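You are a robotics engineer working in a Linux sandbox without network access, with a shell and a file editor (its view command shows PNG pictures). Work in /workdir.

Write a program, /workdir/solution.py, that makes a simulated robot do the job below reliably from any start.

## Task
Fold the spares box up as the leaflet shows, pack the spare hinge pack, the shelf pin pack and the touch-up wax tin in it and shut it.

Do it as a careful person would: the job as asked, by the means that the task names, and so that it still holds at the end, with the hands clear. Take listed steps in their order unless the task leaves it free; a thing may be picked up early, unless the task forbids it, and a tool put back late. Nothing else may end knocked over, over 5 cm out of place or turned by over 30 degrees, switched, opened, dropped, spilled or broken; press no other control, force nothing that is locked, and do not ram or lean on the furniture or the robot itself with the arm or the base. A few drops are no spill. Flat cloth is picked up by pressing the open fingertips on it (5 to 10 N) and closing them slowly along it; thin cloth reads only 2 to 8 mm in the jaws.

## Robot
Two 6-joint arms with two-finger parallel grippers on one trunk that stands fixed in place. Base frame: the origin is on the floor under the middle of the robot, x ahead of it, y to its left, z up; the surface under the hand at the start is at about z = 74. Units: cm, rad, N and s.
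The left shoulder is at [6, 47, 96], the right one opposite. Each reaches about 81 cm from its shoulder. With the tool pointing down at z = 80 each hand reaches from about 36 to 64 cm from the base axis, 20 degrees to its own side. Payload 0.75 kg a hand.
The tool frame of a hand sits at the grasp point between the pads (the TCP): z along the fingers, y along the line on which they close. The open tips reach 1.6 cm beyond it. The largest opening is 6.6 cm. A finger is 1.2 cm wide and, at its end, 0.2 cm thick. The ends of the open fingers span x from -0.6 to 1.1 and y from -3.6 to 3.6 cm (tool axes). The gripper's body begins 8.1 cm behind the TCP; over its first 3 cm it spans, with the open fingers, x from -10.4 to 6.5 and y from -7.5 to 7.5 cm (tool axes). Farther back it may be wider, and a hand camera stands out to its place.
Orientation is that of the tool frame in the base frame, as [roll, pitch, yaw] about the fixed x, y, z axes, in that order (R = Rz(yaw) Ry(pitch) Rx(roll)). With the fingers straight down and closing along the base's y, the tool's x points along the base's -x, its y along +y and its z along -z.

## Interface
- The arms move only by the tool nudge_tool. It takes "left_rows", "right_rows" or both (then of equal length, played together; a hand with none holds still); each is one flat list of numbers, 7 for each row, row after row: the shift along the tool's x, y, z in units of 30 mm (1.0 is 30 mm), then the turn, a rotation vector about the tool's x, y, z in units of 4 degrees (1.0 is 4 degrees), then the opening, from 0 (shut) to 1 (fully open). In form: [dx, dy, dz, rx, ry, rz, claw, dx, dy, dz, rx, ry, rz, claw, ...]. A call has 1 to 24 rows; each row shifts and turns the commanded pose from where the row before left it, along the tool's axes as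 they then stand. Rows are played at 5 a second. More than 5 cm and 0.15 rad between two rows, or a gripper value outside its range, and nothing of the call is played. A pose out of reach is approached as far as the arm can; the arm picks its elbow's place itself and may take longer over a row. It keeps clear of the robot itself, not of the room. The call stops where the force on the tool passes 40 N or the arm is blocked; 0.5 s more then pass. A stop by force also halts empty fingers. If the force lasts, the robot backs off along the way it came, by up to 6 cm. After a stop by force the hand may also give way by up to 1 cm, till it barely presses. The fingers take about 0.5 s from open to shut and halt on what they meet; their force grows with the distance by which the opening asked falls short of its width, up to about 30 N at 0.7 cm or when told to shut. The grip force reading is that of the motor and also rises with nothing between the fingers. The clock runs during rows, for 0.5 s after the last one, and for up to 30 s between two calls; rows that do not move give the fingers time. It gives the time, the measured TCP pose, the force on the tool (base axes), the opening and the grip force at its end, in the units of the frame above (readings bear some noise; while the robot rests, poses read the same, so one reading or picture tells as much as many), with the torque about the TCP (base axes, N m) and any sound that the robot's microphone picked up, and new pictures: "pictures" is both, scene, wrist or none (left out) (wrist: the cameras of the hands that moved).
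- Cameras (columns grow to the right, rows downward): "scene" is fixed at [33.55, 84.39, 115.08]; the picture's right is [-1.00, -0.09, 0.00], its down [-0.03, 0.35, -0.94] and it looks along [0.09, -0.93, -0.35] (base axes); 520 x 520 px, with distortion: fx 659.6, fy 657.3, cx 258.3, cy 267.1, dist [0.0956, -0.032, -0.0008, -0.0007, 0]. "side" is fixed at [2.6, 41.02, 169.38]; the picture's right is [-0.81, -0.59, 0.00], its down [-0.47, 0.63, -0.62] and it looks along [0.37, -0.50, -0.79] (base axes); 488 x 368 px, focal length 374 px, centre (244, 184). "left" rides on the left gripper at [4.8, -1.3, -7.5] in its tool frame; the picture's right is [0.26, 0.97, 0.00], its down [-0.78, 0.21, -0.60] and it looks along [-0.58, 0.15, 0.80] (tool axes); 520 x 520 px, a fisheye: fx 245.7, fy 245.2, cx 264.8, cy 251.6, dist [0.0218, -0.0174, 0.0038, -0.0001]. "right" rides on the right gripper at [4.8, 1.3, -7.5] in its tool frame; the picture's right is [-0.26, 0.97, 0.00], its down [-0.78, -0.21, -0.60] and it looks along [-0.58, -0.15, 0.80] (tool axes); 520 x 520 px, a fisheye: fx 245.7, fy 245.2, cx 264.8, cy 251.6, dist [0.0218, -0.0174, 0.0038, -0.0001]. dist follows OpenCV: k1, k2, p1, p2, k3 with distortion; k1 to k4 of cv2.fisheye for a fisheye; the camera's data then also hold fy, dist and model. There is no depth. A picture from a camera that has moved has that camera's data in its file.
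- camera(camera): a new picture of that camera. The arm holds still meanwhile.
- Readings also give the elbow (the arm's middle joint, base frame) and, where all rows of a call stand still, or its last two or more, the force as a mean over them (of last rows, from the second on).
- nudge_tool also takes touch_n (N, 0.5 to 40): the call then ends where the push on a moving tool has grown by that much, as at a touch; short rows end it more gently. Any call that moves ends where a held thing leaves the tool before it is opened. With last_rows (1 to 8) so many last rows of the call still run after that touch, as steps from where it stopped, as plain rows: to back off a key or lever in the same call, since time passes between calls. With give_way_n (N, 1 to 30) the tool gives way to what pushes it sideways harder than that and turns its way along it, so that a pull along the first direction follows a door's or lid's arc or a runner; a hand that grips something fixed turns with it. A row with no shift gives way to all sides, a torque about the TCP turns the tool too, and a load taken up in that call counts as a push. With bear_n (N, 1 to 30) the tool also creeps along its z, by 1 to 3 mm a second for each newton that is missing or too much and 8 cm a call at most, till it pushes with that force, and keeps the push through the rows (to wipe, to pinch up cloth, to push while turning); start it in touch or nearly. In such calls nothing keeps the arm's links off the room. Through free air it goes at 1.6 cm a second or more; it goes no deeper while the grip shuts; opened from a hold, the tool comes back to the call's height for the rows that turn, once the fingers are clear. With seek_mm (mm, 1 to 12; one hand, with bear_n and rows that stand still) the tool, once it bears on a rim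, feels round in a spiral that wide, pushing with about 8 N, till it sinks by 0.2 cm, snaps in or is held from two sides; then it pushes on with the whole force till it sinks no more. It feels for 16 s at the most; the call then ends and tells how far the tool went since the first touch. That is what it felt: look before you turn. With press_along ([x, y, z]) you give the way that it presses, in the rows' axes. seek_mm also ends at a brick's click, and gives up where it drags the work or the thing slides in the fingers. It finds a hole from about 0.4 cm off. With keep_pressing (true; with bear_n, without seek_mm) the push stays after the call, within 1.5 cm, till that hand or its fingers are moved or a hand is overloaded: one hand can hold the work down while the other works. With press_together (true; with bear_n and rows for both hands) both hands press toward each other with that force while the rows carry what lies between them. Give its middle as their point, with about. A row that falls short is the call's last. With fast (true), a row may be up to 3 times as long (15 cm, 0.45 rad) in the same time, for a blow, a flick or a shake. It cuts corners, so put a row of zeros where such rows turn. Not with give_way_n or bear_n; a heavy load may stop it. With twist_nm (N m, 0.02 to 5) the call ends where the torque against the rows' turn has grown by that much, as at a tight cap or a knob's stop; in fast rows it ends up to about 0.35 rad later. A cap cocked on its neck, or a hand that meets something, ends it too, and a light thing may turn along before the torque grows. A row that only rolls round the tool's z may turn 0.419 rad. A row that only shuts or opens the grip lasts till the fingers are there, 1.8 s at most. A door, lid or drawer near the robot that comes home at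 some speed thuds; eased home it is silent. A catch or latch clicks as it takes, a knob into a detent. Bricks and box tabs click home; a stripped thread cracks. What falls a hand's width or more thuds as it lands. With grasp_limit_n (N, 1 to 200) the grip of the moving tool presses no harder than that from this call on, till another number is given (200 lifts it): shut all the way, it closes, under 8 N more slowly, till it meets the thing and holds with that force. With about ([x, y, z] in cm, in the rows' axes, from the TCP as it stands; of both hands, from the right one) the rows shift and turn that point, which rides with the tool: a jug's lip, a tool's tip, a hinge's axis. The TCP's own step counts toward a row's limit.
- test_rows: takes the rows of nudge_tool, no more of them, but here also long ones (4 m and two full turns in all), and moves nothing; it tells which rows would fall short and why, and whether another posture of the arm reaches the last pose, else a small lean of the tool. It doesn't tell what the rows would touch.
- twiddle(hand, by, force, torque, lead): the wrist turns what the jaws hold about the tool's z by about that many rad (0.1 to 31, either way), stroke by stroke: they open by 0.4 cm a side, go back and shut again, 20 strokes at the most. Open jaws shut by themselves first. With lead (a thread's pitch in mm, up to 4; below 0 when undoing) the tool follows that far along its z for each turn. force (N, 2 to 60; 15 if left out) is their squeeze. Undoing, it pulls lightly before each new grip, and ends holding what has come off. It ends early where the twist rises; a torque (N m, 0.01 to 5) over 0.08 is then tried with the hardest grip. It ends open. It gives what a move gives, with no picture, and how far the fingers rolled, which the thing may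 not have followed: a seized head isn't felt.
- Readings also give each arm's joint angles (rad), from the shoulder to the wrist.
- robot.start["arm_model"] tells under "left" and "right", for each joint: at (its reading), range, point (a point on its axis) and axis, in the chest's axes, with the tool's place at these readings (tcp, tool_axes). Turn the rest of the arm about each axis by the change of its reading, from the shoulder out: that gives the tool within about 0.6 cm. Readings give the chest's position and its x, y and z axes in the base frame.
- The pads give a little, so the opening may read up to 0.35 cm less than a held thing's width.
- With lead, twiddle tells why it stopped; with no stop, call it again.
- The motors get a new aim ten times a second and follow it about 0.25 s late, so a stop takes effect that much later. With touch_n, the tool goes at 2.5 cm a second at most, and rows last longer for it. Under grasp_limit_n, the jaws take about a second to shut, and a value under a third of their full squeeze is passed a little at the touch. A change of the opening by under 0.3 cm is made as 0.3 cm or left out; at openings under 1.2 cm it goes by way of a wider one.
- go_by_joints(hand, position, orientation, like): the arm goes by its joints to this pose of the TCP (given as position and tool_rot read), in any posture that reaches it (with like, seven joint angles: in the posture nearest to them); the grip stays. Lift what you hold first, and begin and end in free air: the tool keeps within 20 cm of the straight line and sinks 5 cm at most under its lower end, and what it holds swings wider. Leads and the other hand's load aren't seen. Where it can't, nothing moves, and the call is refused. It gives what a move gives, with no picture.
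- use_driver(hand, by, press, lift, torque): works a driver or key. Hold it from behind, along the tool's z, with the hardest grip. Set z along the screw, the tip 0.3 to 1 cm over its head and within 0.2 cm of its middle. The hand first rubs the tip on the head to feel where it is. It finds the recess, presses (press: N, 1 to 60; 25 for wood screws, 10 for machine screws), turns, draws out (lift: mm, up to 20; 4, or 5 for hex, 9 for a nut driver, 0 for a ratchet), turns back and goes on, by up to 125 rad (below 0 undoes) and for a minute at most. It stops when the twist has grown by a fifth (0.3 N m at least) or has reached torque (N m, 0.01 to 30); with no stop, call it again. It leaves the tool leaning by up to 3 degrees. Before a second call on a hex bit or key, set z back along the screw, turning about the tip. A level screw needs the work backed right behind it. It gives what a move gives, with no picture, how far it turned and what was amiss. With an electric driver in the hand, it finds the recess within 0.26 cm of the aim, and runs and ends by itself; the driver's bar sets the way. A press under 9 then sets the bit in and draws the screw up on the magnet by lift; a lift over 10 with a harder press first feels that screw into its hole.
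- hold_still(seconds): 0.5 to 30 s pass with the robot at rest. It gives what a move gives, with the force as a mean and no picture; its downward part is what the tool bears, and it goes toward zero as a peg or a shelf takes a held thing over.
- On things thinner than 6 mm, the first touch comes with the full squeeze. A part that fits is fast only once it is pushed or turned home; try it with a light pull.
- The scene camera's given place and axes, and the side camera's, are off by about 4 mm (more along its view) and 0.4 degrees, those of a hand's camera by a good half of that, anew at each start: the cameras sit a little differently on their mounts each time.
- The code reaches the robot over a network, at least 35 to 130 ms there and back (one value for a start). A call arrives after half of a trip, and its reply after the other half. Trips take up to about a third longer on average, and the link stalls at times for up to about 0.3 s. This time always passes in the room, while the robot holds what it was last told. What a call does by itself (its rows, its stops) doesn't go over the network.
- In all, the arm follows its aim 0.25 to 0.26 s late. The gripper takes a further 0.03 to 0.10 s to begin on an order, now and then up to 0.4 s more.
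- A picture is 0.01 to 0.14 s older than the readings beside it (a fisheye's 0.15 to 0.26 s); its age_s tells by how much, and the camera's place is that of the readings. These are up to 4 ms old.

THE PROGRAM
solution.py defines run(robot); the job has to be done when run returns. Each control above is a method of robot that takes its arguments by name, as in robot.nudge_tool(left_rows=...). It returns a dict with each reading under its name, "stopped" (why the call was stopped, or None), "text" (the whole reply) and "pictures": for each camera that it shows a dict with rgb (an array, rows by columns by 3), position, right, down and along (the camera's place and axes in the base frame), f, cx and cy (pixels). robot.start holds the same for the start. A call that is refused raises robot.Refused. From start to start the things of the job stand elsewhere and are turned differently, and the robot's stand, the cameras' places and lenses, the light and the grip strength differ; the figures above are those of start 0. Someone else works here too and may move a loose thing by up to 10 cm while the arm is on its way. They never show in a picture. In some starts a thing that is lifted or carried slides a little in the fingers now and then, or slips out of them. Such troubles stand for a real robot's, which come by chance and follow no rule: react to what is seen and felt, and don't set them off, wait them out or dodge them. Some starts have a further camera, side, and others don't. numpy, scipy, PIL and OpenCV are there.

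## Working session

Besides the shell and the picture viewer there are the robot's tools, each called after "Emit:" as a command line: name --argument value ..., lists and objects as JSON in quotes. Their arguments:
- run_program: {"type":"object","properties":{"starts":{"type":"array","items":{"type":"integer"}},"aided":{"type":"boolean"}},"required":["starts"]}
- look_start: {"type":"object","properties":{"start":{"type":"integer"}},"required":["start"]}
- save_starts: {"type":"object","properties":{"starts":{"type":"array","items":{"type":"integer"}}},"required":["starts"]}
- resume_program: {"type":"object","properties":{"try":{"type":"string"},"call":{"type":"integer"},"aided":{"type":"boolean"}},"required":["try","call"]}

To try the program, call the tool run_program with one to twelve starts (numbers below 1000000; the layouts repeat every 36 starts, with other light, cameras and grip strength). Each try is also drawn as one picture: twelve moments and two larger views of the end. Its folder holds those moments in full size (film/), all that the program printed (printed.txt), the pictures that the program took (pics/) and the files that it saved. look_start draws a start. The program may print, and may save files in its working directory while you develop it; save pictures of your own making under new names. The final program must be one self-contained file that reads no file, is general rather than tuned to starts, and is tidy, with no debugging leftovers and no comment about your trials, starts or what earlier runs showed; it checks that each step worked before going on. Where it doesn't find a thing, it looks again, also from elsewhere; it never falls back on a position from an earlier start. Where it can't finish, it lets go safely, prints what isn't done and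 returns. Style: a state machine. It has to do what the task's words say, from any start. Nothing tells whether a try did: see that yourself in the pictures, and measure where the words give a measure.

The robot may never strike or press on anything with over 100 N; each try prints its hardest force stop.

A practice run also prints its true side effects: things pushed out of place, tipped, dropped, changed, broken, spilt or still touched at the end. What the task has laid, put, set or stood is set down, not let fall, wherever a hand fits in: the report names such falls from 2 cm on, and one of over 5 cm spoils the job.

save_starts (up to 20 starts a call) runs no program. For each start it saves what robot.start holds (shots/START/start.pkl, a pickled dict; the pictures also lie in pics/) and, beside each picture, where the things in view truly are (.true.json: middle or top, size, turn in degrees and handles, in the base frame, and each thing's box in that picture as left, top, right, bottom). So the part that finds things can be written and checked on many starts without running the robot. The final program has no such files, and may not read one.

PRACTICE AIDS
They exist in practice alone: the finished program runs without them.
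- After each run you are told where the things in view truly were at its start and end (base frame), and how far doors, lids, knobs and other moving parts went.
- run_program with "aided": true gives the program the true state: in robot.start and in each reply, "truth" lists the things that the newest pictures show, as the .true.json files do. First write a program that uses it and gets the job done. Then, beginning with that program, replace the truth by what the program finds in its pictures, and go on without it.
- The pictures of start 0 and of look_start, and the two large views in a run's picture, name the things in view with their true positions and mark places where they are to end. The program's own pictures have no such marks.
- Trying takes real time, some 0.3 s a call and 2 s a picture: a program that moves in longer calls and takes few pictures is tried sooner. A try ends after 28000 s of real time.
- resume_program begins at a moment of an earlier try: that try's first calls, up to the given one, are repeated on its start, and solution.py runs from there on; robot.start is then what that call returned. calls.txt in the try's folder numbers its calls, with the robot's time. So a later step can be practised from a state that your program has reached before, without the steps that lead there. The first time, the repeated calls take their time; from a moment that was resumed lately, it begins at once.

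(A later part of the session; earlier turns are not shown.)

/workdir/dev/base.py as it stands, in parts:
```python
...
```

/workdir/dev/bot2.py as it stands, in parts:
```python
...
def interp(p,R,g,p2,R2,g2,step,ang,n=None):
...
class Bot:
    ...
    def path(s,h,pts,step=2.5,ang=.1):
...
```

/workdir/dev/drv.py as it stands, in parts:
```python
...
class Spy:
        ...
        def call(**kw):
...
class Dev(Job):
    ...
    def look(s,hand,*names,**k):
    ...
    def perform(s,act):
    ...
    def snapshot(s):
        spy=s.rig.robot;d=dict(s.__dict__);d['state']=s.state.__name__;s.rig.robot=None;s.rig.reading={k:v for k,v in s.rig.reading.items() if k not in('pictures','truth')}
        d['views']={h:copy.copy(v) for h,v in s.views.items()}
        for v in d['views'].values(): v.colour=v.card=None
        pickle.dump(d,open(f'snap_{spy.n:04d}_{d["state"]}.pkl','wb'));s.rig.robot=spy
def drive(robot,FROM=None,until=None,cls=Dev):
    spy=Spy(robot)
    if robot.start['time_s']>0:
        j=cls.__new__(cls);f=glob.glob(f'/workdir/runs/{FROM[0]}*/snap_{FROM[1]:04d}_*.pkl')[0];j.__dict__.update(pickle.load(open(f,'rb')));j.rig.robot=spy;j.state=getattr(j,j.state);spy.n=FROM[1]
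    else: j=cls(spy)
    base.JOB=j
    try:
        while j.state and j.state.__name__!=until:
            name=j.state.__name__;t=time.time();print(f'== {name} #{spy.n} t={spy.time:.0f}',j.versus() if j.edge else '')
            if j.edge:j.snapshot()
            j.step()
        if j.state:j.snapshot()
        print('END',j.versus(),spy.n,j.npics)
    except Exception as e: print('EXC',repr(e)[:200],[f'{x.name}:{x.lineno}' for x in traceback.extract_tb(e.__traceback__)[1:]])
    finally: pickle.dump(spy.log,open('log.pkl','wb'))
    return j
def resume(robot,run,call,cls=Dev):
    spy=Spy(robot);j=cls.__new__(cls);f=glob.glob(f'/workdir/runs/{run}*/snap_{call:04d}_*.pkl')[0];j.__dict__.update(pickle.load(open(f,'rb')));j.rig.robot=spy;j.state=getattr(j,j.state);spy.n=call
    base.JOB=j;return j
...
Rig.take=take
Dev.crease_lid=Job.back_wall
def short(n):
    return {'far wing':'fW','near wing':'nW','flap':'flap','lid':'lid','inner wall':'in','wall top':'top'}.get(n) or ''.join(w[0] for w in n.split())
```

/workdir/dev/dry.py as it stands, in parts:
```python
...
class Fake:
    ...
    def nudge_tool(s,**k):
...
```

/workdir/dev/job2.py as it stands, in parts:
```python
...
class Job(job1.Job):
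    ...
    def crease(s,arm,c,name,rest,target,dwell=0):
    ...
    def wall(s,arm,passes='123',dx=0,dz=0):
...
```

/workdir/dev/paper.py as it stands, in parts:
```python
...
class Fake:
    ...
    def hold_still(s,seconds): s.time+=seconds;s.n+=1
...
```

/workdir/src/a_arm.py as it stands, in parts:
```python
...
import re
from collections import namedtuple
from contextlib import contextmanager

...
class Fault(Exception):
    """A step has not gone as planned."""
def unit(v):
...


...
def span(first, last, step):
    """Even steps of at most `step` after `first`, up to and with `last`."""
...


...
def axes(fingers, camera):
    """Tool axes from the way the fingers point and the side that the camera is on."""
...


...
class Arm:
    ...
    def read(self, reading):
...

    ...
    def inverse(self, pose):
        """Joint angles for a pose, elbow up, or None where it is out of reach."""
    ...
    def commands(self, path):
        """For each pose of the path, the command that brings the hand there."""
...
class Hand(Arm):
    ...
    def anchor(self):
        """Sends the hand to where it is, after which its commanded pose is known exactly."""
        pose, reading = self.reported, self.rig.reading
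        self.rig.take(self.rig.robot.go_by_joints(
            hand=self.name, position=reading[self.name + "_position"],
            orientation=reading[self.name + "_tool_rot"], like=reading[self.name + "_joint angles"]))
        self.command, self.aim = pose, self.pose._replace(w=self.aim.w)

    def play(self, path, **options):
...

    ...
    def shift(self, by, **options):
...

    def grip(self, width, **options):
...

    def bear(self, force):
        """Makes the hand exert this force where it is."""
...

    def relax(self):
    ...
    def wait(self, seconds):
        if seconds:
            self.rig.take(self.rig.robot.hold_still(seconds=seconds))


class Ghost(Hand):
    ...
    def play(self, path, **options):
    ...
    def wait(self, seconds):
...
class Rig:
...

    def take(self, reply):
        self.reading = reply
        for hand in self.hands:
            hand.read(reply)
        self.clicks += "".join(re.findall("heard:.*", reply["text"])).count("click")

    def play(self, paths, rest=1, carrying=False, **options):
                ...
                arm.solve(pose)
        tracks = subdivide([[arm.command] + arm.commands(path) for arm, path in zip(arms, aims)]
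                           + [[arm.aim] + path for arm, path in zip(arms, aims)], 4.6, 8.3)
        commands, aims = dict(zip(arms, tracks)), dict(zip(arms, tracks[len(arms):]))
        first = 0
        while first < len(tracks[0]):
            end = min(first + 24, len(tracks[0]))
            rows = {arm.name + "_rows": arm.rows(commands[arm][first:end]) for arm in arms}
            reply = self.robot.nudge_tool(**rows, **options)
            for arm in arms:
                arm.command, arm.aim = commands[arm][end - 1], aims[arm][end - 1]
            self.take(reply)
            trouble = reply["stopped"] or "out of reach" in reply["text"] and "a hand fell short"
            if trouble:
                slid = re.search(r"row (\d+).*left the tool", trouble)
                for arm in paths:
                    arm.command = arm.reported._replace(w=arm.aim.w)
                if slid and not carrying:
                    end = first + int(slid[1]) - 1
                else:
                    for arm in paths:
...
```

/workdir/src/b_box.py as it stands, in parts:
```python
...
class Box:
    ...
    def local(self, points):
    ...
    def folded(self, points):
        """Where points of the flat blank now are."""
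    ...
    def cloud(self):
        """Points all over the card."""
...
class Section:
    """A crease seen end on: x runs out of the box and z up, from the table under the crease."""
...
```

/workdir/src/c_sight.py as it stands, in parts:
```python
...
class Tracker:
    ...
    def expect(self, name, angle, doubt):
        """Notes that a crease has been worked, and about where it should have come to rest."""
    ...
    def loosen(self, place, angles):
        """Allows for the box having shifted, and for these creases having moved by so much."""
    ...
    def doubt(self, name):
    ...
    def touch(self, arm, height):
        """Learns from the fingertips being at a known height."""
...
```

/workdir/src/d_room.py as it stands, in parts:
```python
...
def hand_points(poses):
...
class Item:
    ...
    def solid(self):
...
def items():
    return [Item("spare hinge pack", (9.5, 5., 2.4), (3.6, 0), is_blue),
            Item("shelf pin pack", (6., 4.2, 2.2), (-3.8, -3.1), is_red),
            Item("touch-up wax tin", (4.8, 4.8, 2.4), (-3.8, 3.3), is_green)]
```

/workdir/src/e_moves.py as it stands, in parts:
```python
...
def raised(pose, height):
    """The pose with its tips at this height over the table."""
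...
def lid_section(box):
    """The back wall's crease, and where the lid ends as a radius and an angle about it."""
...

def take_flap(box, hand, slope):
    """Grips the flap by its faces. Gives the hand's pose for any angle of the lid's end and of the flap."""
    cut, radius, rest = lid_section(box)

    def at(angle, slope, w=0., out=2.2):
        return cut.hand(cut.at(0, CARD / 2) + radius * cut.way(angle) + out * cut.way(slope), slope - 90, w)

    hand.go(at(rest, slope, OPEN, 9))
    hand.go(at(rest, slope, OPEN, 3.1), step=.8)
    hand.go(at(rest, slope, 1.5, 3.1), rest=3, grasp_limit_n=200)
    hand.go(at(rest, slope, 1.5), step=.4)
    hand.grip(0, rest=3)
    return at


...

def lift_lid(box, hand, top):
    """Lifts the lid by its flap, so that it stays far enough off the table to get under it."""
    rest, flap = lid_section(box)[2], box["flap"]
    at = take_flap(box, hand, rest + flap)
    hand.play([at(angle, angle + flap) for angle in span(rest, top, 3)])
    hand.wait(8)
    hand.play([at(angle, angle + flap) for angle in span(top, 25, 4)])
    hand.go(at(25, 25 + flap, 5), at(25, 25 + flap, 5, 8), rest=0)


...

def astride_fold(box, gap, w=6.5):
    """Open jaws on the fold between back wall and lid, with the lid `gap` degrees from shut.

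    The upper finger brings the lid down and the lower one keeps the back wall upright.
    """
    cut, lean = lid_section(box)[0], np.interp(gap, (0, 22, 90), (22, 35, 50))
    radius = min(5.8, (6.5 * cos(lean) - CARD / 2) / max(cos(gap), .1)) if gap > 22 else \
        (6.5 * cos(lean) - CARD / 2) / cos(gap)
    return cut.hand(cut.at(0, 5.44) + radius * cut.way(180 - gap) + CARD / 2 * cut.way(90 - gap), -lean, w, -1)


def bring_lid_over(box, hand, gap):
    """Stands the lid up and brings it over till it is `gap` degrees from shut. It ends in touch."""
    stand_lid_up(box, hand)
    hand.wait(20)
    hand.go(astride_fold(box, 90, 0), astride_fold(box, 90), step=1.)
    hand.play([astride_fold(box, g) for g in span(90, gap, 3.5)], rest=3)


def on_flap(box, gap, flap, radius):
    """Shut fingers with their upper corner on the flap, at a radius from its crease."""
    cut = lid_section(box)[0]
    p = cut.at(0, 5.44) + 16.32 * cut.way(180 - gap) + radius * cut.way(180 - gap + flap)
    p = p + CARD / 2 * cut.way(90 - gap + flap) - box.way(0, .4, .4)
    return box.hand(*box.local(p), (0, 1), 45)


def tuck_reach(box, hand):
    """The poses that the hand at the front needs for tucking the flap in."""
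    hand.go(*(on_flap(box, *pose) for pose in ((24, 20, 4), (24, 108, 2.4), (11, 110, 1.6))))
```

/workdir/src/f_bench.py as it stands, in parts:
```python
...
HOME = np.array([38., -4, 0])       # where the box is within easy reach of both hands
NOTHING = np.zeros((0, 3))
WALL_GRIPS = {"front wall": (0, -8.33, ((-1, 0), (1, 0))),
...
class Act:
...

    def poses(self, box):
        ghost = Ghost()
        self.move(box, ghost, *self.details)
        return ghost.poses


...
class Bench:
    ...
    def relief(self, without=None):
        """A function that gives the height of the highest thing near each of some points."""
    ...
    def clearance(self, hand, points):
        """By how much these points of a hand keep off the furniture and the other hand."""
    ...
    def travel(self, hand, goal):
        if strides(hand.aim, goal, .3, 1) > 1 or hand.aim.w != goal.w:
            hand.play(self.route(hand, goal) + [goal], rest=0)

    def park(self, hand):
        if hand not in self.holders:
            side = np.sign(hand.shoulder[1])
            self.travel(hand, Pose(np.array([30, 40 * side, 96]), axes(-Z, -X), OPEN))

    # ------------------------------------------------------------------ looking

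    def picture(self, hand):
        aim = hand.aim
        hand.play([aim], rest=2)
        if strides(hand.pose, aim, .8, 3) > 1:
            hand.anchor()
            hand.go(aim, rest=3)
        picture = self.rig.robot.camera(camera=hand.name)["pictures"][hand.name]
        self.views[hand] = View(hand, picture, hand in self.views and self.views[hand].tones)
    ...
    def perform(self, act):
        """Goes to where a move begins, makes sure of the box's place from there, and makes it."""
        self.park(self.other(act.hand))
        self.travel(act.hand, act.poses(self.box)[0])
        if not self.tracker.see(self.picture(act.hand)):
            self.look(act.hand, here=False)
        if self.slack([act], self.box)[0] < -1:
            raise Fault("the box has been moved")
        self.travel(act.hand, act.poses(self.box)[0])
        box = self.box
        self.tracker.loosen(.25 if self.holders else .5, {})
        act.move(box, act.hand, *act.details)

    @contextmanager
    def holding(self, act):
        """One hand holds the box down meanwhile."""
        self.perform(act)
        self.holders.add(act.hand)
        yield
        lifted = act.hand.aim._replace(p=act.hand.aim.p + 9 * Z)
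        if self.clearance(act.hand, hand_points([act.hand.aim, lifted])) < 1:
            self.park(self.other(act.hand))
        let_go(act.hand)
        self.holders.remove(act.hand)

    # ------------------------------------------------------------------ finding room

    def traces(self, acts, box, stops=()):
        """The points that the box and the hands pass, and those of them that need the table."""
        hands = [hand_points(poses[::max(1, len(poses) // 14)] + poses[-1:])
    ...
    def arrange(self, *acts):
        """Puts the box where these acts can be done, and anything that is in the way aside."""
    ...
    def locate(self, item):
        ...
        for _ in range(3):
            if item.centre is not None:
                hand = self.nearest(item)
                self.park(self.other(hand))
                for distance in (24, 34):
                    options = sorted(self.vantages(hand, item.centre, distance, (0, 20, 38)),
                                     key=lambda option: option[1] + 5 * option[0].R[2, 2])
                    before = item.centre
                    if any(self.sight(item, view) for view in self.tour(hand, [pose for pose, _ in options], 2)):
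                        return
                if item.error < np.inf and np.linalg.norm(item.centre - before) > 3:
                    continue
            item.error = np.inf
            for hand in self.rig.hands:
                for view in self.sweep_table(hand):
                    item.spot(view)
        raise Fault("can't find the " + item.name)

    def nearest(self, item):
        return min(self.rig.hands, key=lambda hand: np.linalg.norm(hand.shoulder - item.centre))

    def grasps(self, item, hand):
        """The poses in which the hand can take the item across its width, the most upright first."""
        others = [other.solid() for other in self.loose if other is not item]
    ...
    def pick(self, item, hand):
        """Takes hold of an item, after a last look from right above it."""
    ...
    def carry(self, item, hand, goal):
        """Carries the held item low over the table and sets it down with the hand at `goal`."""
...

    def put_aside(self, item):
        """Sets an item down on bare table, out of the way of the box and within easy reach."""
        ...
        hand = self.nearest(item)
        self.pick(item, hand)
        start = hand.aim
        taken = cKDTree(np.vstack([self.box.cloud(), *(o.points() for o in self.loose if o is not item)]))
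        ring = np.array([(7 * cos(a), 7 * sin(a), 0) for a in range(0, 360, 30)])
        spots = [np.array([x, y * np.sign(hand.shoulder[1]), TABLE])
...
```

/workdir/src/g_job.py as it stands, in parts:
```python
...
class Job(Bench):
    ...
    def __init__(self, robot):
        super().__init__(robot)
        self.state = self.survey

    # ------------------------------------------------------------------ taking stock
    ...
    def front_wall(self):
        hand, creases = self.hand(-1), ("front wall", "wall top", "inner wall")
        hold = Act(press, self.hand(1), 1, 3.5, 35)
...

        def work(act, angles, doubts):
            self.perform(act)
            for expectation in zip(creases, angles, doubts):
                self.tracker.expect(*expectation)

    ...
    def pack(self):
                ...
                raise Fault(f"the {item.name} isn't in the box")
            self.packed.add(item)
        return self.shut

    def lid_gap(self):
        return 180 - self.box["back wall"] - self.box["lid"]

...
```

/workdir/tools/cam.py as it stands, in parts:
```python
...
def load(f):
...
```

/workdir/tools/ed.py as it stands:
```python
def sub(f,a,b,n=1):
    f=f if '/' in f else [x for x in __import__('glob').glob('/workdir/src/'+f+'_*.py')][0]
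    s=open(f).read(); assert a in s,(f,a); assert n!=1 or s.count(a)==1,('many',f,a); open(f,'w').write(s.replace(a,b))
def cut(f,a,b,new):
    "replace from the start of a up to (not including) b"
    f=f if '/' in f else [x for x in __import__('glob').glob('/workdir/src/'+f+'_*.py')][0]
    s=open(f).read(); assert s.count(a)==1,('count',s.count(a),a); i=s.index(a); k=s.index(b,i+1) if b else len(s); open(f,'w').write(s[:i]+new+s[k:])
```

View /workdir/runs/068_start35/film.png

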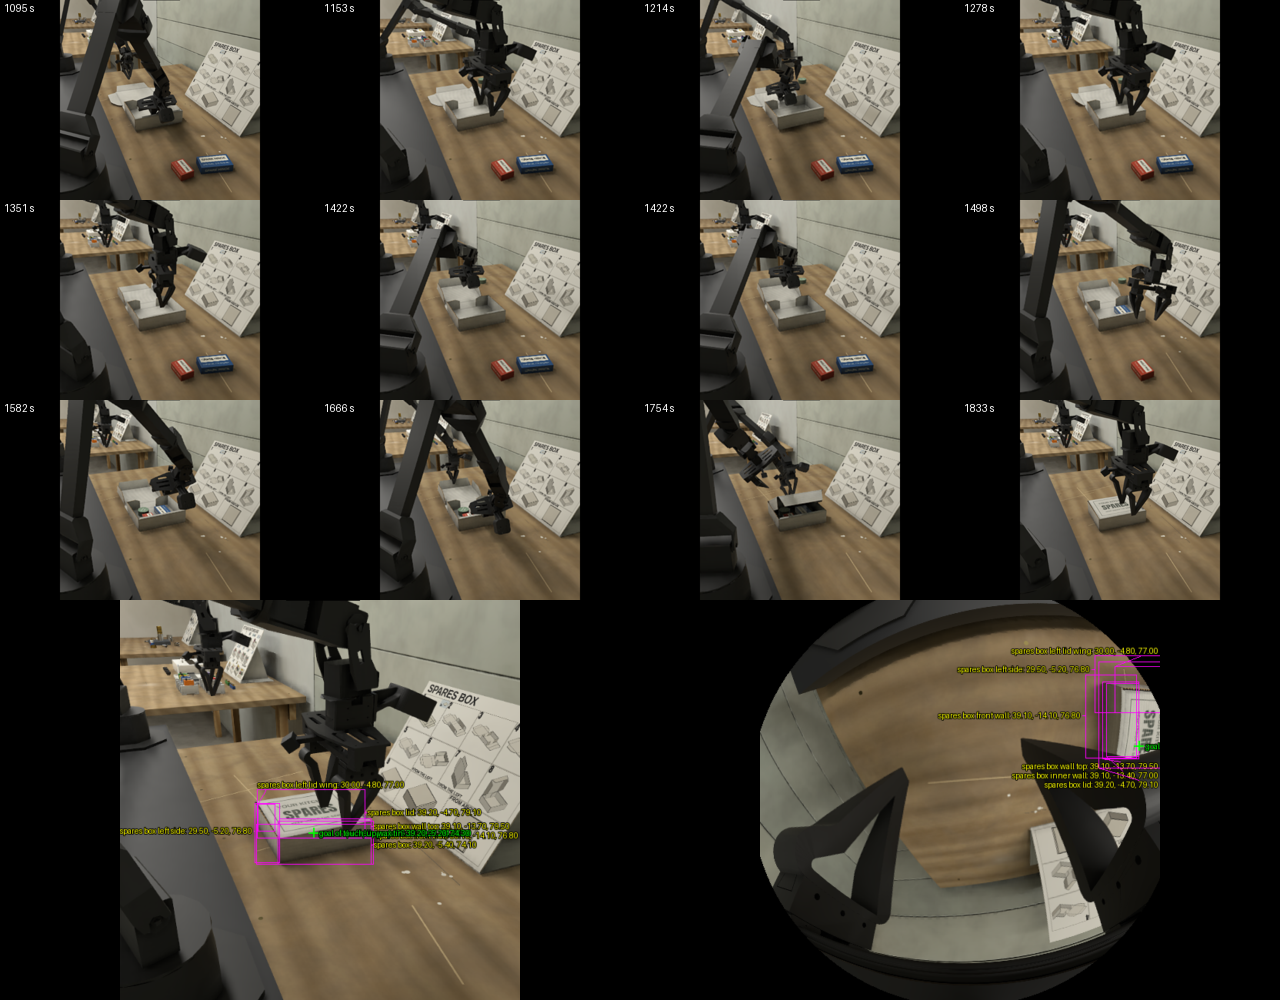

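```bash
cd /workdir; python3 tools/lg2.py 068 763 778 l "back wall" lid flap | cut -c1-150; python3 tools/lg2.py 068 808 842 l "back wall" lid flap | cut -c1-150;  python3 tools/lg2.py 068 831 838 r "back wall" lid flap | cut -c1-150
```

```text
763 aim [-10.   45.3  22. ] err [-0.  -0.   0.1] w6.5 0N F [ 6 -1 -1] 5 -1 67 [38.9, -5.3] 0 
764 aim [ 0.  32.9 10.4] err [-0.  -0.  -0.3] w6.5 0N F [-8  4  2] 5 -1 67 [38.9, -5.3] 0 
765 aim [ 0.  32.9 10.4] err [ 0.1 -0.1 -0.3] w6.5 0N F [-8  4  1] 5 -1 67 [38.9, -5.3] 0 
767 aim [-0.  33.  10.4] err [ 0.1 -0.2 -0.3] w6.5 0N F [ 5 -3 -4] 5 -1 67 [38.9, -5.3] 0 
768 aim [-0.  31.2  4.8] err [-0.2 -0.1 -0.3] w6.5 0N F [-1  1  5] 5 -1 67 [38.9, -5.3] 0 
769 aim [-0.  31.2  4.8] err [-0.1 -0.2 -0.3] w1.5 0N F [0 0 3] 5 -1 67 [38.9, -5.3] 0 
770 aim [-0.  30.9  3.9] err [-0.  -0.  -0.3] w1.5 0N F [-4  3  4] 5 -1 67 [38.9, -5.3] 0 
771 aim [-0.  30.9  3.9] err [ 0.  -0.2 -0.3] w0.2 25N F [-7  3  3] 5 -1 68 [38.9, -5.3] 0 
772 aim [-0.  21.6 18.6] err [ 0.2  0.  -0.2] w0.2 25N F [-10  14  -4] 5 5 67 [39.0, -5.2] 0 
773 aim [-0.  21.6 18.6] err [ 0.1 -0.1 -0.2] w0.2 25N F [-6 10 -1] 5 5 66 [39.0, -5.2] 0 
774 aim [-0.  28.2 11.4] err [ 0.1 -0.1 -0.2] w0.2 26N F [12 -8 -3] 5 2 67 [39.0, -5.2] 0 
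775 aim [-0.  27.9 17.2] err [ 0.1 -0.2 -0.1] w5.0 0N F [ 1 -1 -6] 5 -1 67 [39.0, -5.2] 0 
776 aim [ 2.2 18.8 15. ] err [ 0.3 -0.1 -0.2] w6.6 0N F [-8  7  0] 5 -1 67 [39.0, -5.2] 0 
777 aim [ 2.2 18.8 15. ] err [ 0.2 -0.1 -0.2] w6.6 0N F [-8  6  1] 5 -1 67 [39.0, -5.2] 0 
809 aim [ 0.3 33.6 10.5] err [ 0.2  0.  -0.1] w0.0 20N F [10  0 -4] 5 -1 65 [39.2, -5.1] -1 
810 aim [ 0.3 33.6 10.5] err [ 0.2  0.  -0.1] w0.0 20N F [ 8 -1 -3] 5 -1 65 [39.2, -5.1] -1 
812 aim [-0.  33.6 10.5] err [ 0.2 -0.   0. ] w0.0 20N F [ 7 -1 -4] 5 -1 65 [39.2, -5.1] -1 
813 aim [-0.  29.1  0.5] err [ 0.1  0.  -0.2] w0.0 20N F [-7  3  6] 5 -1 65 [39.2, -5.1] -1 
814 aim [ 0.  13.6 14.1] err [ 0.2  0.2 -0.3] w0.0 20N F [ 0  2 -7] 66 6 65 [39.2, -5.3] -1 
815 aim [ 0.   9.1 14.9] err [ 0.3  0.2 -0.3] w0.0 20N F [-7  7  3] 83 7 65 [39.2, -5.3] -1 
816 aim [ 0.   9.1 14.9] err [ 0.5  0.1 -0.3] w0.0 20N F [-2  2  2] 83 7 65 [39.2, -5.3] -1 
817 aim [ 0.  10.9  8.8] err [ 0.   0.1 -0.4] w6.5 0N F [ 2 -1  4] 86 6 65 [39.2, -5.3] -1 
818 aim [0.  7.2 7.5] err [ 0.8  0.4 -0.1] w6.5 0N F [-4  7  4] 90 38 65 [39.3, -5.4] -1 
819 aim [0.  7.2 7.5] err [ 0.8  0.4 -0.1] w6.5 0N F [-4  6  4] 90 39 65 [39.3, -5.4] -1 
820 aim [0.  7.2 7.5] err [ 0.8  0.4 -0.1] w6.5 0N F [-3  6  3] 90 39 65 [39.2, -5.4] -1 
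821 aim [0.  6.2 6. ] err [0.7 0.1 0.1] w6.5 0N F [-7  8  5] 90 59 65 [39.2, -5.5] -1 
822 aim [0.  6.2 6. ] err [ 0.7 -0.   0.1] w6.5 0N F [-6  5  4] 90 60 65 [39.2, -5.5] -1 
823 aim [0.  6.2 6. ] err [ 0.7 -0.   0.2] w6.5 0N F [-3  4  4] 90 60 65 [39.2, -5.6] -1 
824 aim [0.  6.2 6. ] err [ 0.7 -0.   0.1] w6.5 0N F [-3  5  4] 90 61 65 [39.2, -5.6] -1 
825 aim [0.  6.2 6. ] err [ 0.7 -0.   0.1] w6.5 0N F [-3  3  4] 90 61 65 [39.2, -5.6] -1 
827 aim [0.  6.2 5.7] err [0.6 0.1 0.1] w6.5 0N F [-7  8  5] 90 64 65 [39.2, -5.6] -1 
828 aim [0.  6.2 5.7] err [0.5 0.1 0.1] w6.5 1N F [-6  8  5] 90 64 65 [39.2, -5.6] -1 
829 aim [0.  6.2 5.7] err [0.6 0.  0.1] w6.5 0N F [-5  8  4] 90 64 65 [39.2, -5.6] -1 
831 aim [-0.   6.4  5.7] err [0.6 0.  0. ] w6.5 0N F [-7  7  4] 90 65 65 [39.2, -5.6] -1 
832 aim [-0.   6.4  5.7] err [ 0.5 -0.  -0.1] w6.5 0N F [-5  6  4] 90 66 65 [39.2, -5.6] -1 
833 aim [-0.   6.4  5.7] err [ 0.6 -0.1  0. ] w6.5 0N F [-5  6  4] 90 66 65 [39.2, -5.6] -1 
834 aim [-0.   6.4  5.7] err [ 0.6 -0.  -0.1] w6.5 0N F [-4  5  5] 90 66 65 [39.2, -5.6] -1 
835 aim [-0.   6.4  5.7] err [ 0.5 -0.1 -0.1] w6.5 0N F [-4  4  5] 86 74 93 [39.2, -5.5] -1 
836 aim [0.  5.8 4.8] err [0.6 0.1 0. ] w6.5 0N F [-10  12   4] 87 86 92 [39.2, -5.3] -1 
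837 aim [0.  5.8 4.8] err [0.5 0.  0. ] w6.5 0N F [-9 10  4] 87 86 92 [39.2, -5.4] -1 
838 aim [0.  5.7 3.7] err [ 0.6 -0.1  0.4] w6.5 1N F [-6  8  8] 90 91 89 [39.2, -5.4] -1 
839 aim [0.  5.7 3.7] err [ 0.6 -0.2  0.3] w6.5 1N F [0 4 7] 90 92 88 [39.3, -5.5] -1 
840 aim [0.  6.5 4.7] err [ 0.1 -0.1 -0.5] w6.5 0N F [ 11 -13  -6] 88 94 85 [39.2, -5.4] -1 
841 aim [ 0.   6.5 13.7] err [ 0.2  0.  -0.4] w6.5 0N F [ 1 -2 -6] 88 94 85 [39.2, -5.4] -1 
842 aim [ 0.   6.5 13.7] err [ 0.3 -0.1  0. ] w6.5 0N F [-1  0 -5] 88 94 85 [39.2, -5.4] -1 
831 aim [-4.7 -8.7 14.7] err [ 0.3  0.1 -0.1] w3.7 0N F [-3 -3  1] 90 65 65 [39.2, -5.6] -1 
832 aim [ -0.5 -16.1  11.4] err [ 0.  -0.1 -0.4] w0.5 0N F [3 1 4] 90 66 65 [39.2, -5.6] -1 
833 aim [  0. -17.  11.] err [-0.1 -0.1 -0.5] w0.0 0N F [3 1 3] 90 66 65 [39.2, -5.6] -1 
834 aim [ 0.  -9.3 11.3] err [ 0.2 -0.  -0.3] w0.0 0N F [-6 -5  2] 90 66 65 [39.2, -5.6] -1 
835 aim [ 0.  -7.   9.2] err [ 0.7 -0.5 -0.3] w0.0 0N F [-7 -7  5] 86 74 93 [39.2, -5.5] -1 
836 aim [ 0.  -7.7  6.6] err [ 0.3 -0.3 -0.2] w0.0 0N F [3 0 3] 87 86 92 [39.2, -5.3] -1 
837 aim [  0.  -14.7   9.1] err [ 0.1 -0.1 -0.2] w0.0 0N F [ 8  4 -7] 87 86 92 [39.2, -5.4] -1 
838 aim [  0.  -14.7   9.1] err [ 0.1 -0.1 -0.2] w0.0 0N F [ 7  4 -6] 90 91 89 [39.2, -5.4] -1 
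```

```bash
cd /workdir; cat > /tmp/e1.py <<'EOF'
from ed import *
cut('e','def lift_lid(','def astride_fold(','''def crease_lid(box, hand):
    """Lifts the lid off the pinned back wall, so that it stays far enough up to get under it."""
    cut, rest, flap = Section(box, "lid", (-1, 0)), box["lid"], box["flap"]
    take_flap(box, hand, rest + flap)

    def at(angle, w=0., out=2.2):
        return on_flap_faces(cut, 16.32, angle, min(angle + flap, 112), w, out)

    hand.play([at(angle) for angle in span(rest, 58, 3)])
    hand.wait(8)
    hand.play([at(angle) for angle in span(58, 25, 4)])
    hand.go(at(25, 5), at(25, 5, 8), rest=0)


def stand_lid_up(box, hand):
    """Gets under the lid's end and swings it upright."""
    cut, radius, rest = lid_section(box)
    x, z = max(radius * cos(rest), 17), np.clip(radius * sin(rest) - 2.5, .45, 4)
    lean, first, reach = min(62, 46 + 5 * z), np.degrees(np.arctan2(z, x - 1)), np.hypot(z, x - 1)

    def at(angle):
        r = np.interp(angle, (first, first + 12, 65), (reach, reach - 2, 14))
        return cut.hand(cut.at(0, CARD / 2) + r * cut.way(angle) + .2 * cut.way(angle - 90),
                        -np.interp(angle, (first, first + 12, 50, 90), (lean, 66, 66, 50)))

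    hand.go(cut.hand(cut.at(x + 3.5, z + 10), -lean))
    hand.go(cut.hand(cut.at(x + 3.5, z), -lean), cut.hand(cut.at(x - 1, z), -lean), step=1.2)
    hand.play([at(angle) for angle in span(first, 89, 3)], rest=2)


''')
cut('e','def take_flap(','def crease_lid(','''def on_flap_faces(cut, radius, angle, slope, w=0., out=2.2):
    """The jaws across the flap, which leaves the lid's end (at a radius and angle) at a slope."""
    return cut.hand(cut.at(0, CARD / 2) + radius * cut.way(angle) + out * cut.way(slope), slope - 90, w)


def take_flap(box, hand, slope):
    """Grips the flap by its faces. It ends in touch."""
    def at(w, out):
        return on_flap_faces(*lid_section(box), slope, w, out)

    hand.go(at(OPEN, 9))
    hand.go(at(OPEN, 3.1), step=.8)
    hand.go(at(1.5, 3.1), rest=3, grasp_limit_n=200)
    hand.go(at(1.5, 2.2), step=.4)
    hand.grip(0, rest=3)


def raise_back_wall(box, hand):
    """Stands the back wall and the lid up, then lays them back so that the lid can be worked."""
    cut, first = lid_section(box)[0], max(50, box["flap"])
    take_flap(box, hand, first)
    arc = [on_flap_faces(cut, 21.62, angle, np.interp(angle, (0, 92), (first, 80)))
           for angle in np.linspace(0, 92, 32)]
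    hand.play(arc, rest=2)
    hand.wait(2)
    hand.play(arc[::-1])
    hand.wait(15)
    hand.go(*(on_flap_faces(cut, 21.62, 0, first, 3, out) for out in (2.2, 8)), step=1., rest=0)


''')
cut('e','def bring_lid_over(','def on_flap(','''def lid_gap(box):
    """By how many degrees the lid is short of level."""
    return 180 - box["back wall"] - box["lid"]


def bring_lid_over(box, hand, gap):
    """Brings the lid over till it is `gap` degrees from shut. It ends in touch."""
    upright = astride_fold(box, 90)
    if box["back wall"] < 50:
        stand_lid_up(box, hand)
        hand.go(astride_fold(box, 90, 0), upright, step=1.)
    else:
        hand.go(upright._replace(p=upright.p + box.way(0, 5, 6)))
        hand.go(upright, step=1.)
    hand.play([astride_fold(box, g) for g in span(90, gap, 3.5)], rest=3)


''')
sub('e','''((24, 20, 4), (24, 108, 2.4), (11, 110, 1.6))''','''((27, 20, 4), (21, 110, 3.2), (10, 110, 1.6))''')
cut('g','    def lid_gap(self):',None,'''    def lift_lid(self):
        """Gives the lid its crease, which also leaves its end off the table."""
        hand = self.hand(1)
        hold, lift = Act(press, self.hand(-1), -1, 11.6, 28), Act(crease_lid, hand)
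        for _ in range(3):
            if lid_section(self.box)[2] > 7.5 and self.box["lid"] > 7:
                return self.shut
            self.arrange(hold, lift)
            with self.holding(hold):
                self.tracker.expect("back wall", 0, 1)
                self.perform(lift)
            self.tracker.expect("back wall", 3, 3)
            self.tracker.expect("lid", 18, 8)
            self.look(hand, "lid", here=False)
        raise Fault("the lid won't come off the table")

    def shut(self):
        """Brings the lid most of the way over, with the box held down by its front wall."""
        front, back = self.hand(-1), self.hand(1)
        braces = [Act(press, front, -1, -8.75, 42, 12, 0, 5.5)] * (lid_gap(self.box) > 55)
        over = Act(bring_lid_over, back, 45)
        self.arrange(*braces, over, Act(tuck_reach, front))
        for brace in braces:
            self.perform(brace)
            self.holders.add(front)
        self.perform(over)
        self.holders = {back}
        if braces:
            back.wait(15)
            front.bear(0 * Z)
            front.go(*(self.box.hand(0, v, z, (0, 1), 42) for v, z in ((-9.5, 7), (-15, 9))), step=1.)
        for name in EARS[2:]:
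            self.tracker.expect(name, 90, 1)
        return self.tuck

    def lower_lid(self, box, asked, gap):
        """Eases the lid to this gap with the hand astride its fold. Gives the gap that was asked for it."""
        front, back, wanted = self.hand(-1), self.hand(1), gap
        for _ in range(3):
            back.play([astride_fold(box, g) for g in span(asked, wanted, 3)], rest=3)
            asked = wanted
            self.tracker.expect("back wall", 90, 2)
            self.tracker.expect("lid", 90 - gap, 7)
            self.tracker.loosen(.2, {"flap": 6})
            self.look(front, "lid", "flap", here=False)
            if abs(lid_gap(self.box) - gap) < 2.5:
                break
            wanted = min(wanted + gap - lid_gap(self.box), gap + 10)
        return asked

    def tuck(self):
        """With the lid nearly down, pushes the flap inside the front wall and presses the lid home."""
        front, back = self.hand(-1), self.hand(1)
        held, asked = self.box, 45
        for attempt in range(3):
            asked = self.lower_lid(held, asked, 27)
            box, gap, flap = self.box, lid_gap(self.box), self.box["flap"]
            short = gap - asked
            self.travel(front, raised(box.hand(0, -17, 0, (0, 1), 45), 11))
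            front.go(on_flap(box, gap, flap - 22, 3.2), step=1.)
            front.load = box.way(0, 4 + 2 * attempt)
            front.play([on_flap(box, np.interp(angle, (flap, 110), (gap, gap - 6)), angle, 3.2)
                        for angle in span(flap - 22, 110, 7)], rest=2)
            gaps = span(gap, 10, 1.6)
            self.rig.play({back: [astride_fold(held, g - short) for g in gaps],
                           front: [on_flap(box, np.interp(g, (10, gap), (10, gap - 6)), 110,
                                           np.interp(g, (10, 16), (1.6, 3.2))) for g in gaps]}, rest=2)
            asked = 10 - short
            front.relax()
            front.shift(box.way(0, -7, 2.5), step=.8)
            if self.flap_is_in():
                break
        else:
            raise Fault("the flap won't go in")
        back.play([astride_fold(held, g - short) for g in span(10, -.5, 2)])
        back.wait(15)
        back.shift(box.way(0, .8, 1), step=.5, rest=0)
        back.shift(9 * Z, step=1., rest=0)
        self.holders.clear()
        return self.check

    def flap_is_in(self):
        """Looks from low down whether the flap's edge has been left on or before the front wall."""
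        front = self.hand(-1)
        self.travel(front, self.box.hand(0, -21, 4, (0, 1), 50, OPEN))
        for expectation in (("back wall", 89, 2), ("lid", 81, 5), ("flap", 88, 15)):
            self.tracker.expect(*expectation)
        self.look(front, "lid")
        _, v, z = self.box.local(self.box.folded(np.array([[0, 34.65, CARD / 2]])))[0]
        if v < -8.8 or z > 5.2:
            return False
        self.tracker.expect("flap", 88, 3)
        return True

    def check(self):
        self.tracker.expect("back wall", 88, 4)
        self.tracker.expect("lid", 88, 10)
        self.tracker.loosen(.5, {})
        self.hand(1).wait(10)
        self.look(self.hand(-1), "lid", here=False)
        if lid_gap(self.box) > 4:
            raise Fault("the lid hasn't stayed shut")
        for hand in self.rig.hands:
            self.park(hand)

    # ------------------------------------------------------------------ running

    def recover(self):
        """Frees the hands and finds the box again, then takes the work up where it failed."""
        self.holders.clear()
        for hand in sorted(self.rig.hands, key=lambda hand: hand.load[2], reverse=True):
            self.free(hand)
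        if self.faults[self.failed] > 4 or self.faults.total() > 16:
            return self.give_up
        if self.failed != self.survey:
            self.tracker.loosen(1, {})
            self.look(self.hand(1), here=False)
            for name in CREASES:
                if self.tracker.doubt(name) > 8:
                    with suppress(Fault):
                        self.look(self.hand(1 if PANELS[name].crease[1] > 0 else -1), name, here=False)
        return self.lift_lid if self.failed in (self.shut, self.tuck, self.check) else self.failed

    def give_up(self):
        names = [state.__name__.replace("_", " ") for state in self.order[self.order.index(self.failed):]]
        print("Not done:", ", ".join(names))
        for hand in self.rig.hands:
            with suppress(Fault):
                self.park(hand)

    def step(self):
        try:
            self.state = self.state()
        except Fault as fault:
            print(f"{self.state.__name__}: {fault}")
            if self.state != self.recover:
                self.failed = self.state
            self.faults[self.failed] += 1
            self.state = self.recover


def run(robot):
    job = Job(robot)
    while job.state:
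        job.step()
''')
sub('g','''        self.state = self.survey
''','''        self.state, self.failed, self.faults = self.survey, None, Counter()

    @property
    def order(self):
        return [self.survey, self.sides, self.crease_inner_wall, self.ears, self.front_wall, self.back_wall,
                self.lid_flaps, self.pack, self.lift_lid, self.shut, self.tuck, self.check]
''')
sub('g','''            self.packed.add(item)
        return self.shut''','''            self.packed.add(item)
        return self.lift_lid''')
sub('g','''            self.pick(item, hand)
            goal = berth.poses(self.box)[-1]
            self.carry(item, hand, goal._replace(p=hand.aim.p[2] * Z + goal.p * (1, 1, 0) + CARD * Z, w=0))
''','''            with self.in_hand(item, hand):
                goal = berth.poses(self.box)[-1]
                self.carry(item, hand, goal._replace(p=hand.aim.p[2] * Z + goal.p * (1, 1, 0) + CARD * Z, w=0))
''')
sub('a','''from collections import namedtuple
from contextlib import contextmanager''','''from collections import Counter, namedtuple
from contextlib import contextmanager, suppress''')
# refusals become faults
sub('a','''        self.rig.take(self.rig.robot.go_by_joints(
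            hand=self.name, position=reading[self.name + "_position"],
            orientation=reading[self.name + "_tool_rot"], like=reading[self.name + "_joint angles"]))
''','''        self.rig.call("go_by_joints", hand=self.name, position=reading[self.name + "_position"],
                      orientation=reading[self.name + "_tool_rot"], like=reading[self.name + "_joint angles"])
''')
sub('a','self.rig.take(self.rig.robot.hold_still(seconds=seconds))','self.rig.call("hold_still", seconds=seconds)')
sub('a','''    def take(self, reply):
''','''    def call(self, control, **arguments):
        try:
            reply = getattr(self.robot, control)(**arguments)
        except self.robot.Refused as refusal:
            raise Fault(str(refusal)) from refusal
        self.take(reply)
        return reply

    def take(self, reply):
''')
sub('a','''            reply = self.robot.nudge_tool(**rows, **options)
            for arm in arms:
                arm.command, arm.aim = commands[arm][end - 1], aims[arm][end - 1]
            self.take(reply)
''','''            reply = self.call("nudge_tool", **rows, **options)
            for arm in arms:
                arm.command, arm.aim = commands[arm][end - 1], aims[arm][end - 1]
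''')
sub('f','''        self.tracker.loosen(.25 if self.holders else .5, {})
        act.move(box, act.hand, *act.details)
''','''        self.tracker.loosen(.25 if self.holders else .5, {})
        try:
            act.move(box, act.hand, *act.details)
        except Fault:
            self.tracker.loosen(1, dict.fromkeys(act.creases(), 20))
            raise
''')
sub('f','''    def poses(self, box):
        ghost''','''    def creases(self):
        """The creases that the move works."""
        if self.move in (lift_front_wall, break_wall_top, roll_wall_over):
            return WALL
        if self.move in (raise_back_wall, crease_lid, bring_lid_over):
            return COVER
        return [detail for detail in self.details if isinstance(detail, str)]

    def poses(self, box):
        ghost''')
sub('f','''NOTHING = np''','''WALL, COVER = ("front wall", "wall top", "inner wall"), ("back wall", "lid", "flap")
NOTHING = np''')
sub('g','''hand, creases = self.hand(-1), ("front wall", "wall top", "inner wall")''','hand = self.hand(-1)')
sub('g','zip(creases, angles, doubts)','zip(WALL, angles, doubts)')
sub('f','''    # ------------------------------------------------------------------ looking
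''','''    def free(self, hand):
        """Lets go of the card and draws the hand back into free air."""
        hand.relax()
        points = hand_points([hand.pose])
        with suppress(Fault):
            if (points[:, 2] - self.relief()(points)).min() < 2 or hand.width > .1 and hand.squeeze > 3:
                hand.grip(min(OPEN, hand.width + 2 * (hand.width > .1)), rest=3)
                hand.shift(7 * unit(Z - hand.aim.R[:, 2]), step=1.)
        with suppress(Fault):
            hand.anchor()

    # ------------------------------------------------------------------ looking
''')
sub('f','''    def put_aside(self, item):''','''    @contextmanager
    def in_hand(self, item, hand):
        """Picks an item up, and puts it back if it can't be set down as planned."""
        self.pick(item, hand)
        origin = hand.aim
        try:
            yield
        except Fault:
            if hand.squeeze > 3 and hand.width > item.lying[1] - 1:
                self.carry(item, hand, origin)
            raise

    def put_aside(self, item):''')
cut('f','''        hand = self.nearest(item)
        self.pick(item, hand)
        start = hand.aim''',None,'''        hand = self.nearest(item)
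        with self.in_hand(item, hand):
            self.carry(item, hand, self.free_spot(item, hand))

    def free_spot(self, item, hand):
        start = hand.aim
        taken = cKDTree(np.vstack([self.box.cloud(), *(o.points() for o in self.loose if o is not item)]))
        ring = np.array([(7 * cos(a), 7 * sin(a), 0) for a in range(0, 360, 30)])
        spots = [np.array([x, y * np.sign(hand.shoulder[1]), TABLE])
                 for x in range(30, 56, 3) for y in range(24, 60, 3)]
        spots = [spot for spot in spots if (self.bare.query(spot + ring)[0] < 1).mean() > .85
                 and taken.query(spot)[0] > 9.5 and all(solid.gap(spot + ring + 6 * Z)[0] > 3 for solid in self.solids)]
        spots.sort(key=lambda spot: .15 * np.linalg.norm(spot - item.centre) - min(abs(spot[1]), 50))
        along = unit(start.R[:, 0] * (1, 1, 0))
        level = axes(start.R[:, 2] - np.cross(Z, along) * (np.cross(Z, along) @ start.R[:, 2]), along)
        for spot in spots:
            goal = Pose(spot + (start.p - item.centre), level, 0)
            if hand.inverse(goal) is not None and self.clearance(hand, hand_points([goal])) > 0:
                return goal
        raise Fault("nowhere to put the " + item.name)
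''')
sub('d','(-3.8, -3.1)','(-3.8, -3.4)');sub('d','(-3.8, 3.3)','(-3.8, 3.7)')
EOF
PYTHONPATH=tools python3 /tmp/e1.py
python3 - <<'EOF'
s=open('/workdir/dev/drv.py').read()
s=s.replace("d=dict(s.__dict__);d['state']=s.state.__name__;","d=dict(s.__dict__);d['state']=s.state.__name__;d['failed']=None;d['faults']=Counter();")
s=s.replace("j.state=getattr(j,j.state);spy.n=FROM[1]","j.state=getattr(j,FROM[2] if len(FROM)>2 and FROM[2] else j.state);spy.n=FROM[1];j.failed=None;j.faults=Counter()")
s=s.replace("j.state=getattr(j,j.state);spy.n=call","j.state=getattr(j,j.state);spy.n=call;j.failed=None;j.faults=Counter()")
s=s.replace("            if j.edge:j.snapshot()\n","            if j.edge and name not in('recover','give_up'):j.snapshot()\n")
s=s.replace("Dev.crease_lid=Job.back_wall\n","")
open('/workdir/dev/drv.py','w').write(s)
EOF
cat > go.sh <<'EOF'
#!/bin/bash
# go.sh RUN CALL UNTIL [state to begin with]
cat > /workdir/solution.py <<F
import sys;sys.path[:0]=['/workdir/dev']
from drv import *
def run(robot):
    drive(robot,('$1',${2:-0},'$4'),'$3')
F
EOF
./go.sh 067 754 none lift_lid; python3 -c "
import sys;sys.path[:0]=['dev']
from drv import *; print(sys.version)"
```

```text
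3.13.15 (main, Aug  5 2026, 12:25:43) [GCC 15.3.0]
```

Emit:
resume_program --try "067_start35" --call 754 --aided true

```text
start 35: the program ran to its end; ended at 1831 s after 94 calls; force stops 0; side effects: none; picture: runs/069_start35/film.png
truly, at the start (base frame, cm): spares box middle [37.0, -6.8, 74.1], turned -10.0 degrees; spare hinge pack middle [43.9, -41.1, 75.2], turned -14.0 degrees; spares box inside top [37.1, -6.7, 74.3], turned -10.0 degrees; shelf pin pack middle [34.0, -39.6, 75.1], turned -86.0 degrees; touch-up wax tin middle [58.3, 32.4, 75.2], turned 144.0 degrees; spares box back wall middle [39.1, 4.3, 74.1], turned to -0.0 degrees (shut 90.0, open 0.0); spares box left back ear middle [27.0, 6.5, 74.1], turned to 0.0 degrees (shut 90.0, open 0.0); spares box left side middle [24.9, -4.6, 74.1], turned to 0.0 degrees (shut 90.0, open 0.0); spares box lid middle [41.0, 14.9, 74.1], turned to 0.0 degrees (shut 90.0, open 0.0); spares box left lid wing middle [30.0, 17.3, 74.1], turned to 0.0 degrees (shut 90.0, open 0.0); spares box right back ear middle [51.2, 2.0, 74.1], turned to 0.0 degrees (shut 90.0, open 0.0); spares box right side middle [49.1, -9.0, 74.1], turned to 0.0 degrees (shut 90.0, open 0.0); spares box right lid wing middle [52.2, 13.2, 74.1], turned to 0.0 degrees (shut 90.0, open 0.0); spares box front wall middle [35.0, -18.0, 74.1], turned to -0.0 degrees (shut 90.0, open 0.0); spares box left front ear middle [22.9, -15.7, 74.1], turned to -0.0 degrees (shut 90.0, open 0.0); spares box inner wall middle [33.9, -23.8, 74.1], turned to -0.0 degrees (shut 90.0, open 0.0)
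truly, at the end (base frame, cm): spares box middle [39.1, -5.8, 74.1], turned -1.0 degrees; spare hinge pack middle [42.8, -6.1, 75.5], turned 90.0 degrees; spares box inside top [39.1, -5.7, 74.3], turned -1.0 degrees; shelf pin pack middle [35.4, -8.7, 75.4], turned -91.0 degrees; touch-up wax tin middle [35.2, -2.2, 75.5], turned 52.0 degrees; spares box wall top middle [39.0, -14.2, 79.5], turned to 78.6 degrees (shut 90.0, open 0.0); spares box front wall middle [39.0, -14.5, 76.8], turned to 89.6 degrees (shut 90.0, open 0.0); spares box inner wall middle [39.0, -13.8, 77.0], turned to 100.5 degrees (shut 90.0, open 0.0); spares box lid flap middle [39.0, -13.4, 77.4], turned to 87.8 degrees (shut 90.0, open 0.0); spares box left lid wing middle [29.9, -5.4, 77.5], turned to 90.5 degrees (shut 90.0, open 0.0); spares box left side middle [29.4, -5.7, 76.8], turned to 89.2 degrees (shut 90.0, open 0.0); spares box lid middle [39.1, -5.1, 79.5], turned to 91.9 degrees (shut 90.0, open 0.0); spares box left back ear middle [32.4, 2.6, 76.8], turned to 89.7 degrees (shut 90.0, open 0.0); spares box back wall middle [39.2, 2.9, 76.8], turned to 87.6 degrees (shut 90.0, open 0.0); spares box right lid wing middle [48.2, -5.6, 77.5], turned to 91.2 degrees (shut 90.0, open 0.0); spares box right side middle [48.8, -6.0, 76.8], turned to 89.2 degrees (shut 90.0, open 0.0)
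truly, parts that move: spares box back wall turns from 90 (shut) to 0 (open) degrees: -0 at the start, -0 to 90.5 on the way, 87.6 at the end; spares box left back ear turns from 90 (shut) to 0 (open) degrees: 0 at the start, 0 to 90.1 on the way, 89.7 at the end; spares box left side turns from 90 (shut) to 0 (open) degrees: 0 at the start, 0 to 89.2 on the way, 89.2 at the end; spares box lid turns from 90 (shut) to 0 (open) degrees: 0 at the start, -1.3 to 91.9 on the way, 91.9 at the end; spares box left lid wing turns from 90 (shut) to 0 (open) degrees: 0 at the start, 0 to 90.9 on the way, 90.5 at the end; spares box right back ear turns from 90 (shut) to 0 (open) degrees: 0 at the start, 0 to 90.1 on the way, 89.7 at the end; spares box right side turns from 90 (shut) to 0 (open) degrees: 0 at the start, 0 to 89.2 on the way, 89.2 at the end; spares box right lid wing turns from 90 (shut) to 0 (open) degrees: 0 at the start, 0 to 91.6 on the way, 91.2 at the end
== lift_lid #754 t=1571 fw=90/90 top=77/78 in=100/100 bw=3/5 ns=89/89 nW=91/91 nfe=90/90 nbe=83/84 fs=89/89 fbe=89/89 @40.0,-5.3,-0 e1.1,0.0,-0
#754 press r
#763 crease_lid l
#785   look l 2p q0.84 lid=22/24 @39.9,-5.3,0 e1.0,0.1,0
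== shut #785 t=1639 fw=90/90 top=76/78 in=100/100 lid=22/24 flap=67/67 ns=89/89 nW=91/91 nfe=90/90? nbe=84/84 fs=89/89 fW=92/92? fbe=89/89 @39.9,-5.3,0 e1.0,0.1,0
#785 press r
#794 bring_lid_over l
== tuck #806 t=1701 fw=90/90 top=75/79 in=100/100 bw=1/82 lid=23/58 flap=68/67 ns=89/89? nW=91/91 nfe=90/90 nbe=90/89 fs=89/89? fW=92/92 fbe=90/89 @40.0,-5.3,0 e1.1,0.1,0
#812   look r 1p q0.76 lid=61/61 flap=66/67 @40.0,-5.3,-0 e1.1,0.1,-0
#825   look r 2p q0.76 lid=78/82 @40.0,-5.3,-0 e0.9,0.6,1
== check #829 t=1772 fw=90/90 top=75/79 in=100/100 bw=90/88 lid=78/92 flap=88/88 ns=88/89? nW=91/90 nfe=90/90 nbe=90/90 fs=89/89? fW=92/91 fbe=90/90 @40.0,-5.3,-0 e0.9,0.5,1
#847   look r 5p q0.62 lid=85/92 @40.3,-5.9,-1 e1.2,-0.1,0
END fw=90/90 top=75/79 in=100/100 bw=93/88 lid=85/92 flap=88/88 ns=89/89 nW=91/90 nfe=90/90? nbe=90/90 fs=89/89 fW=92/91 fbe=90/90? @40.3,-5.9,-1 e1.2,-0.1,0 848 125
```

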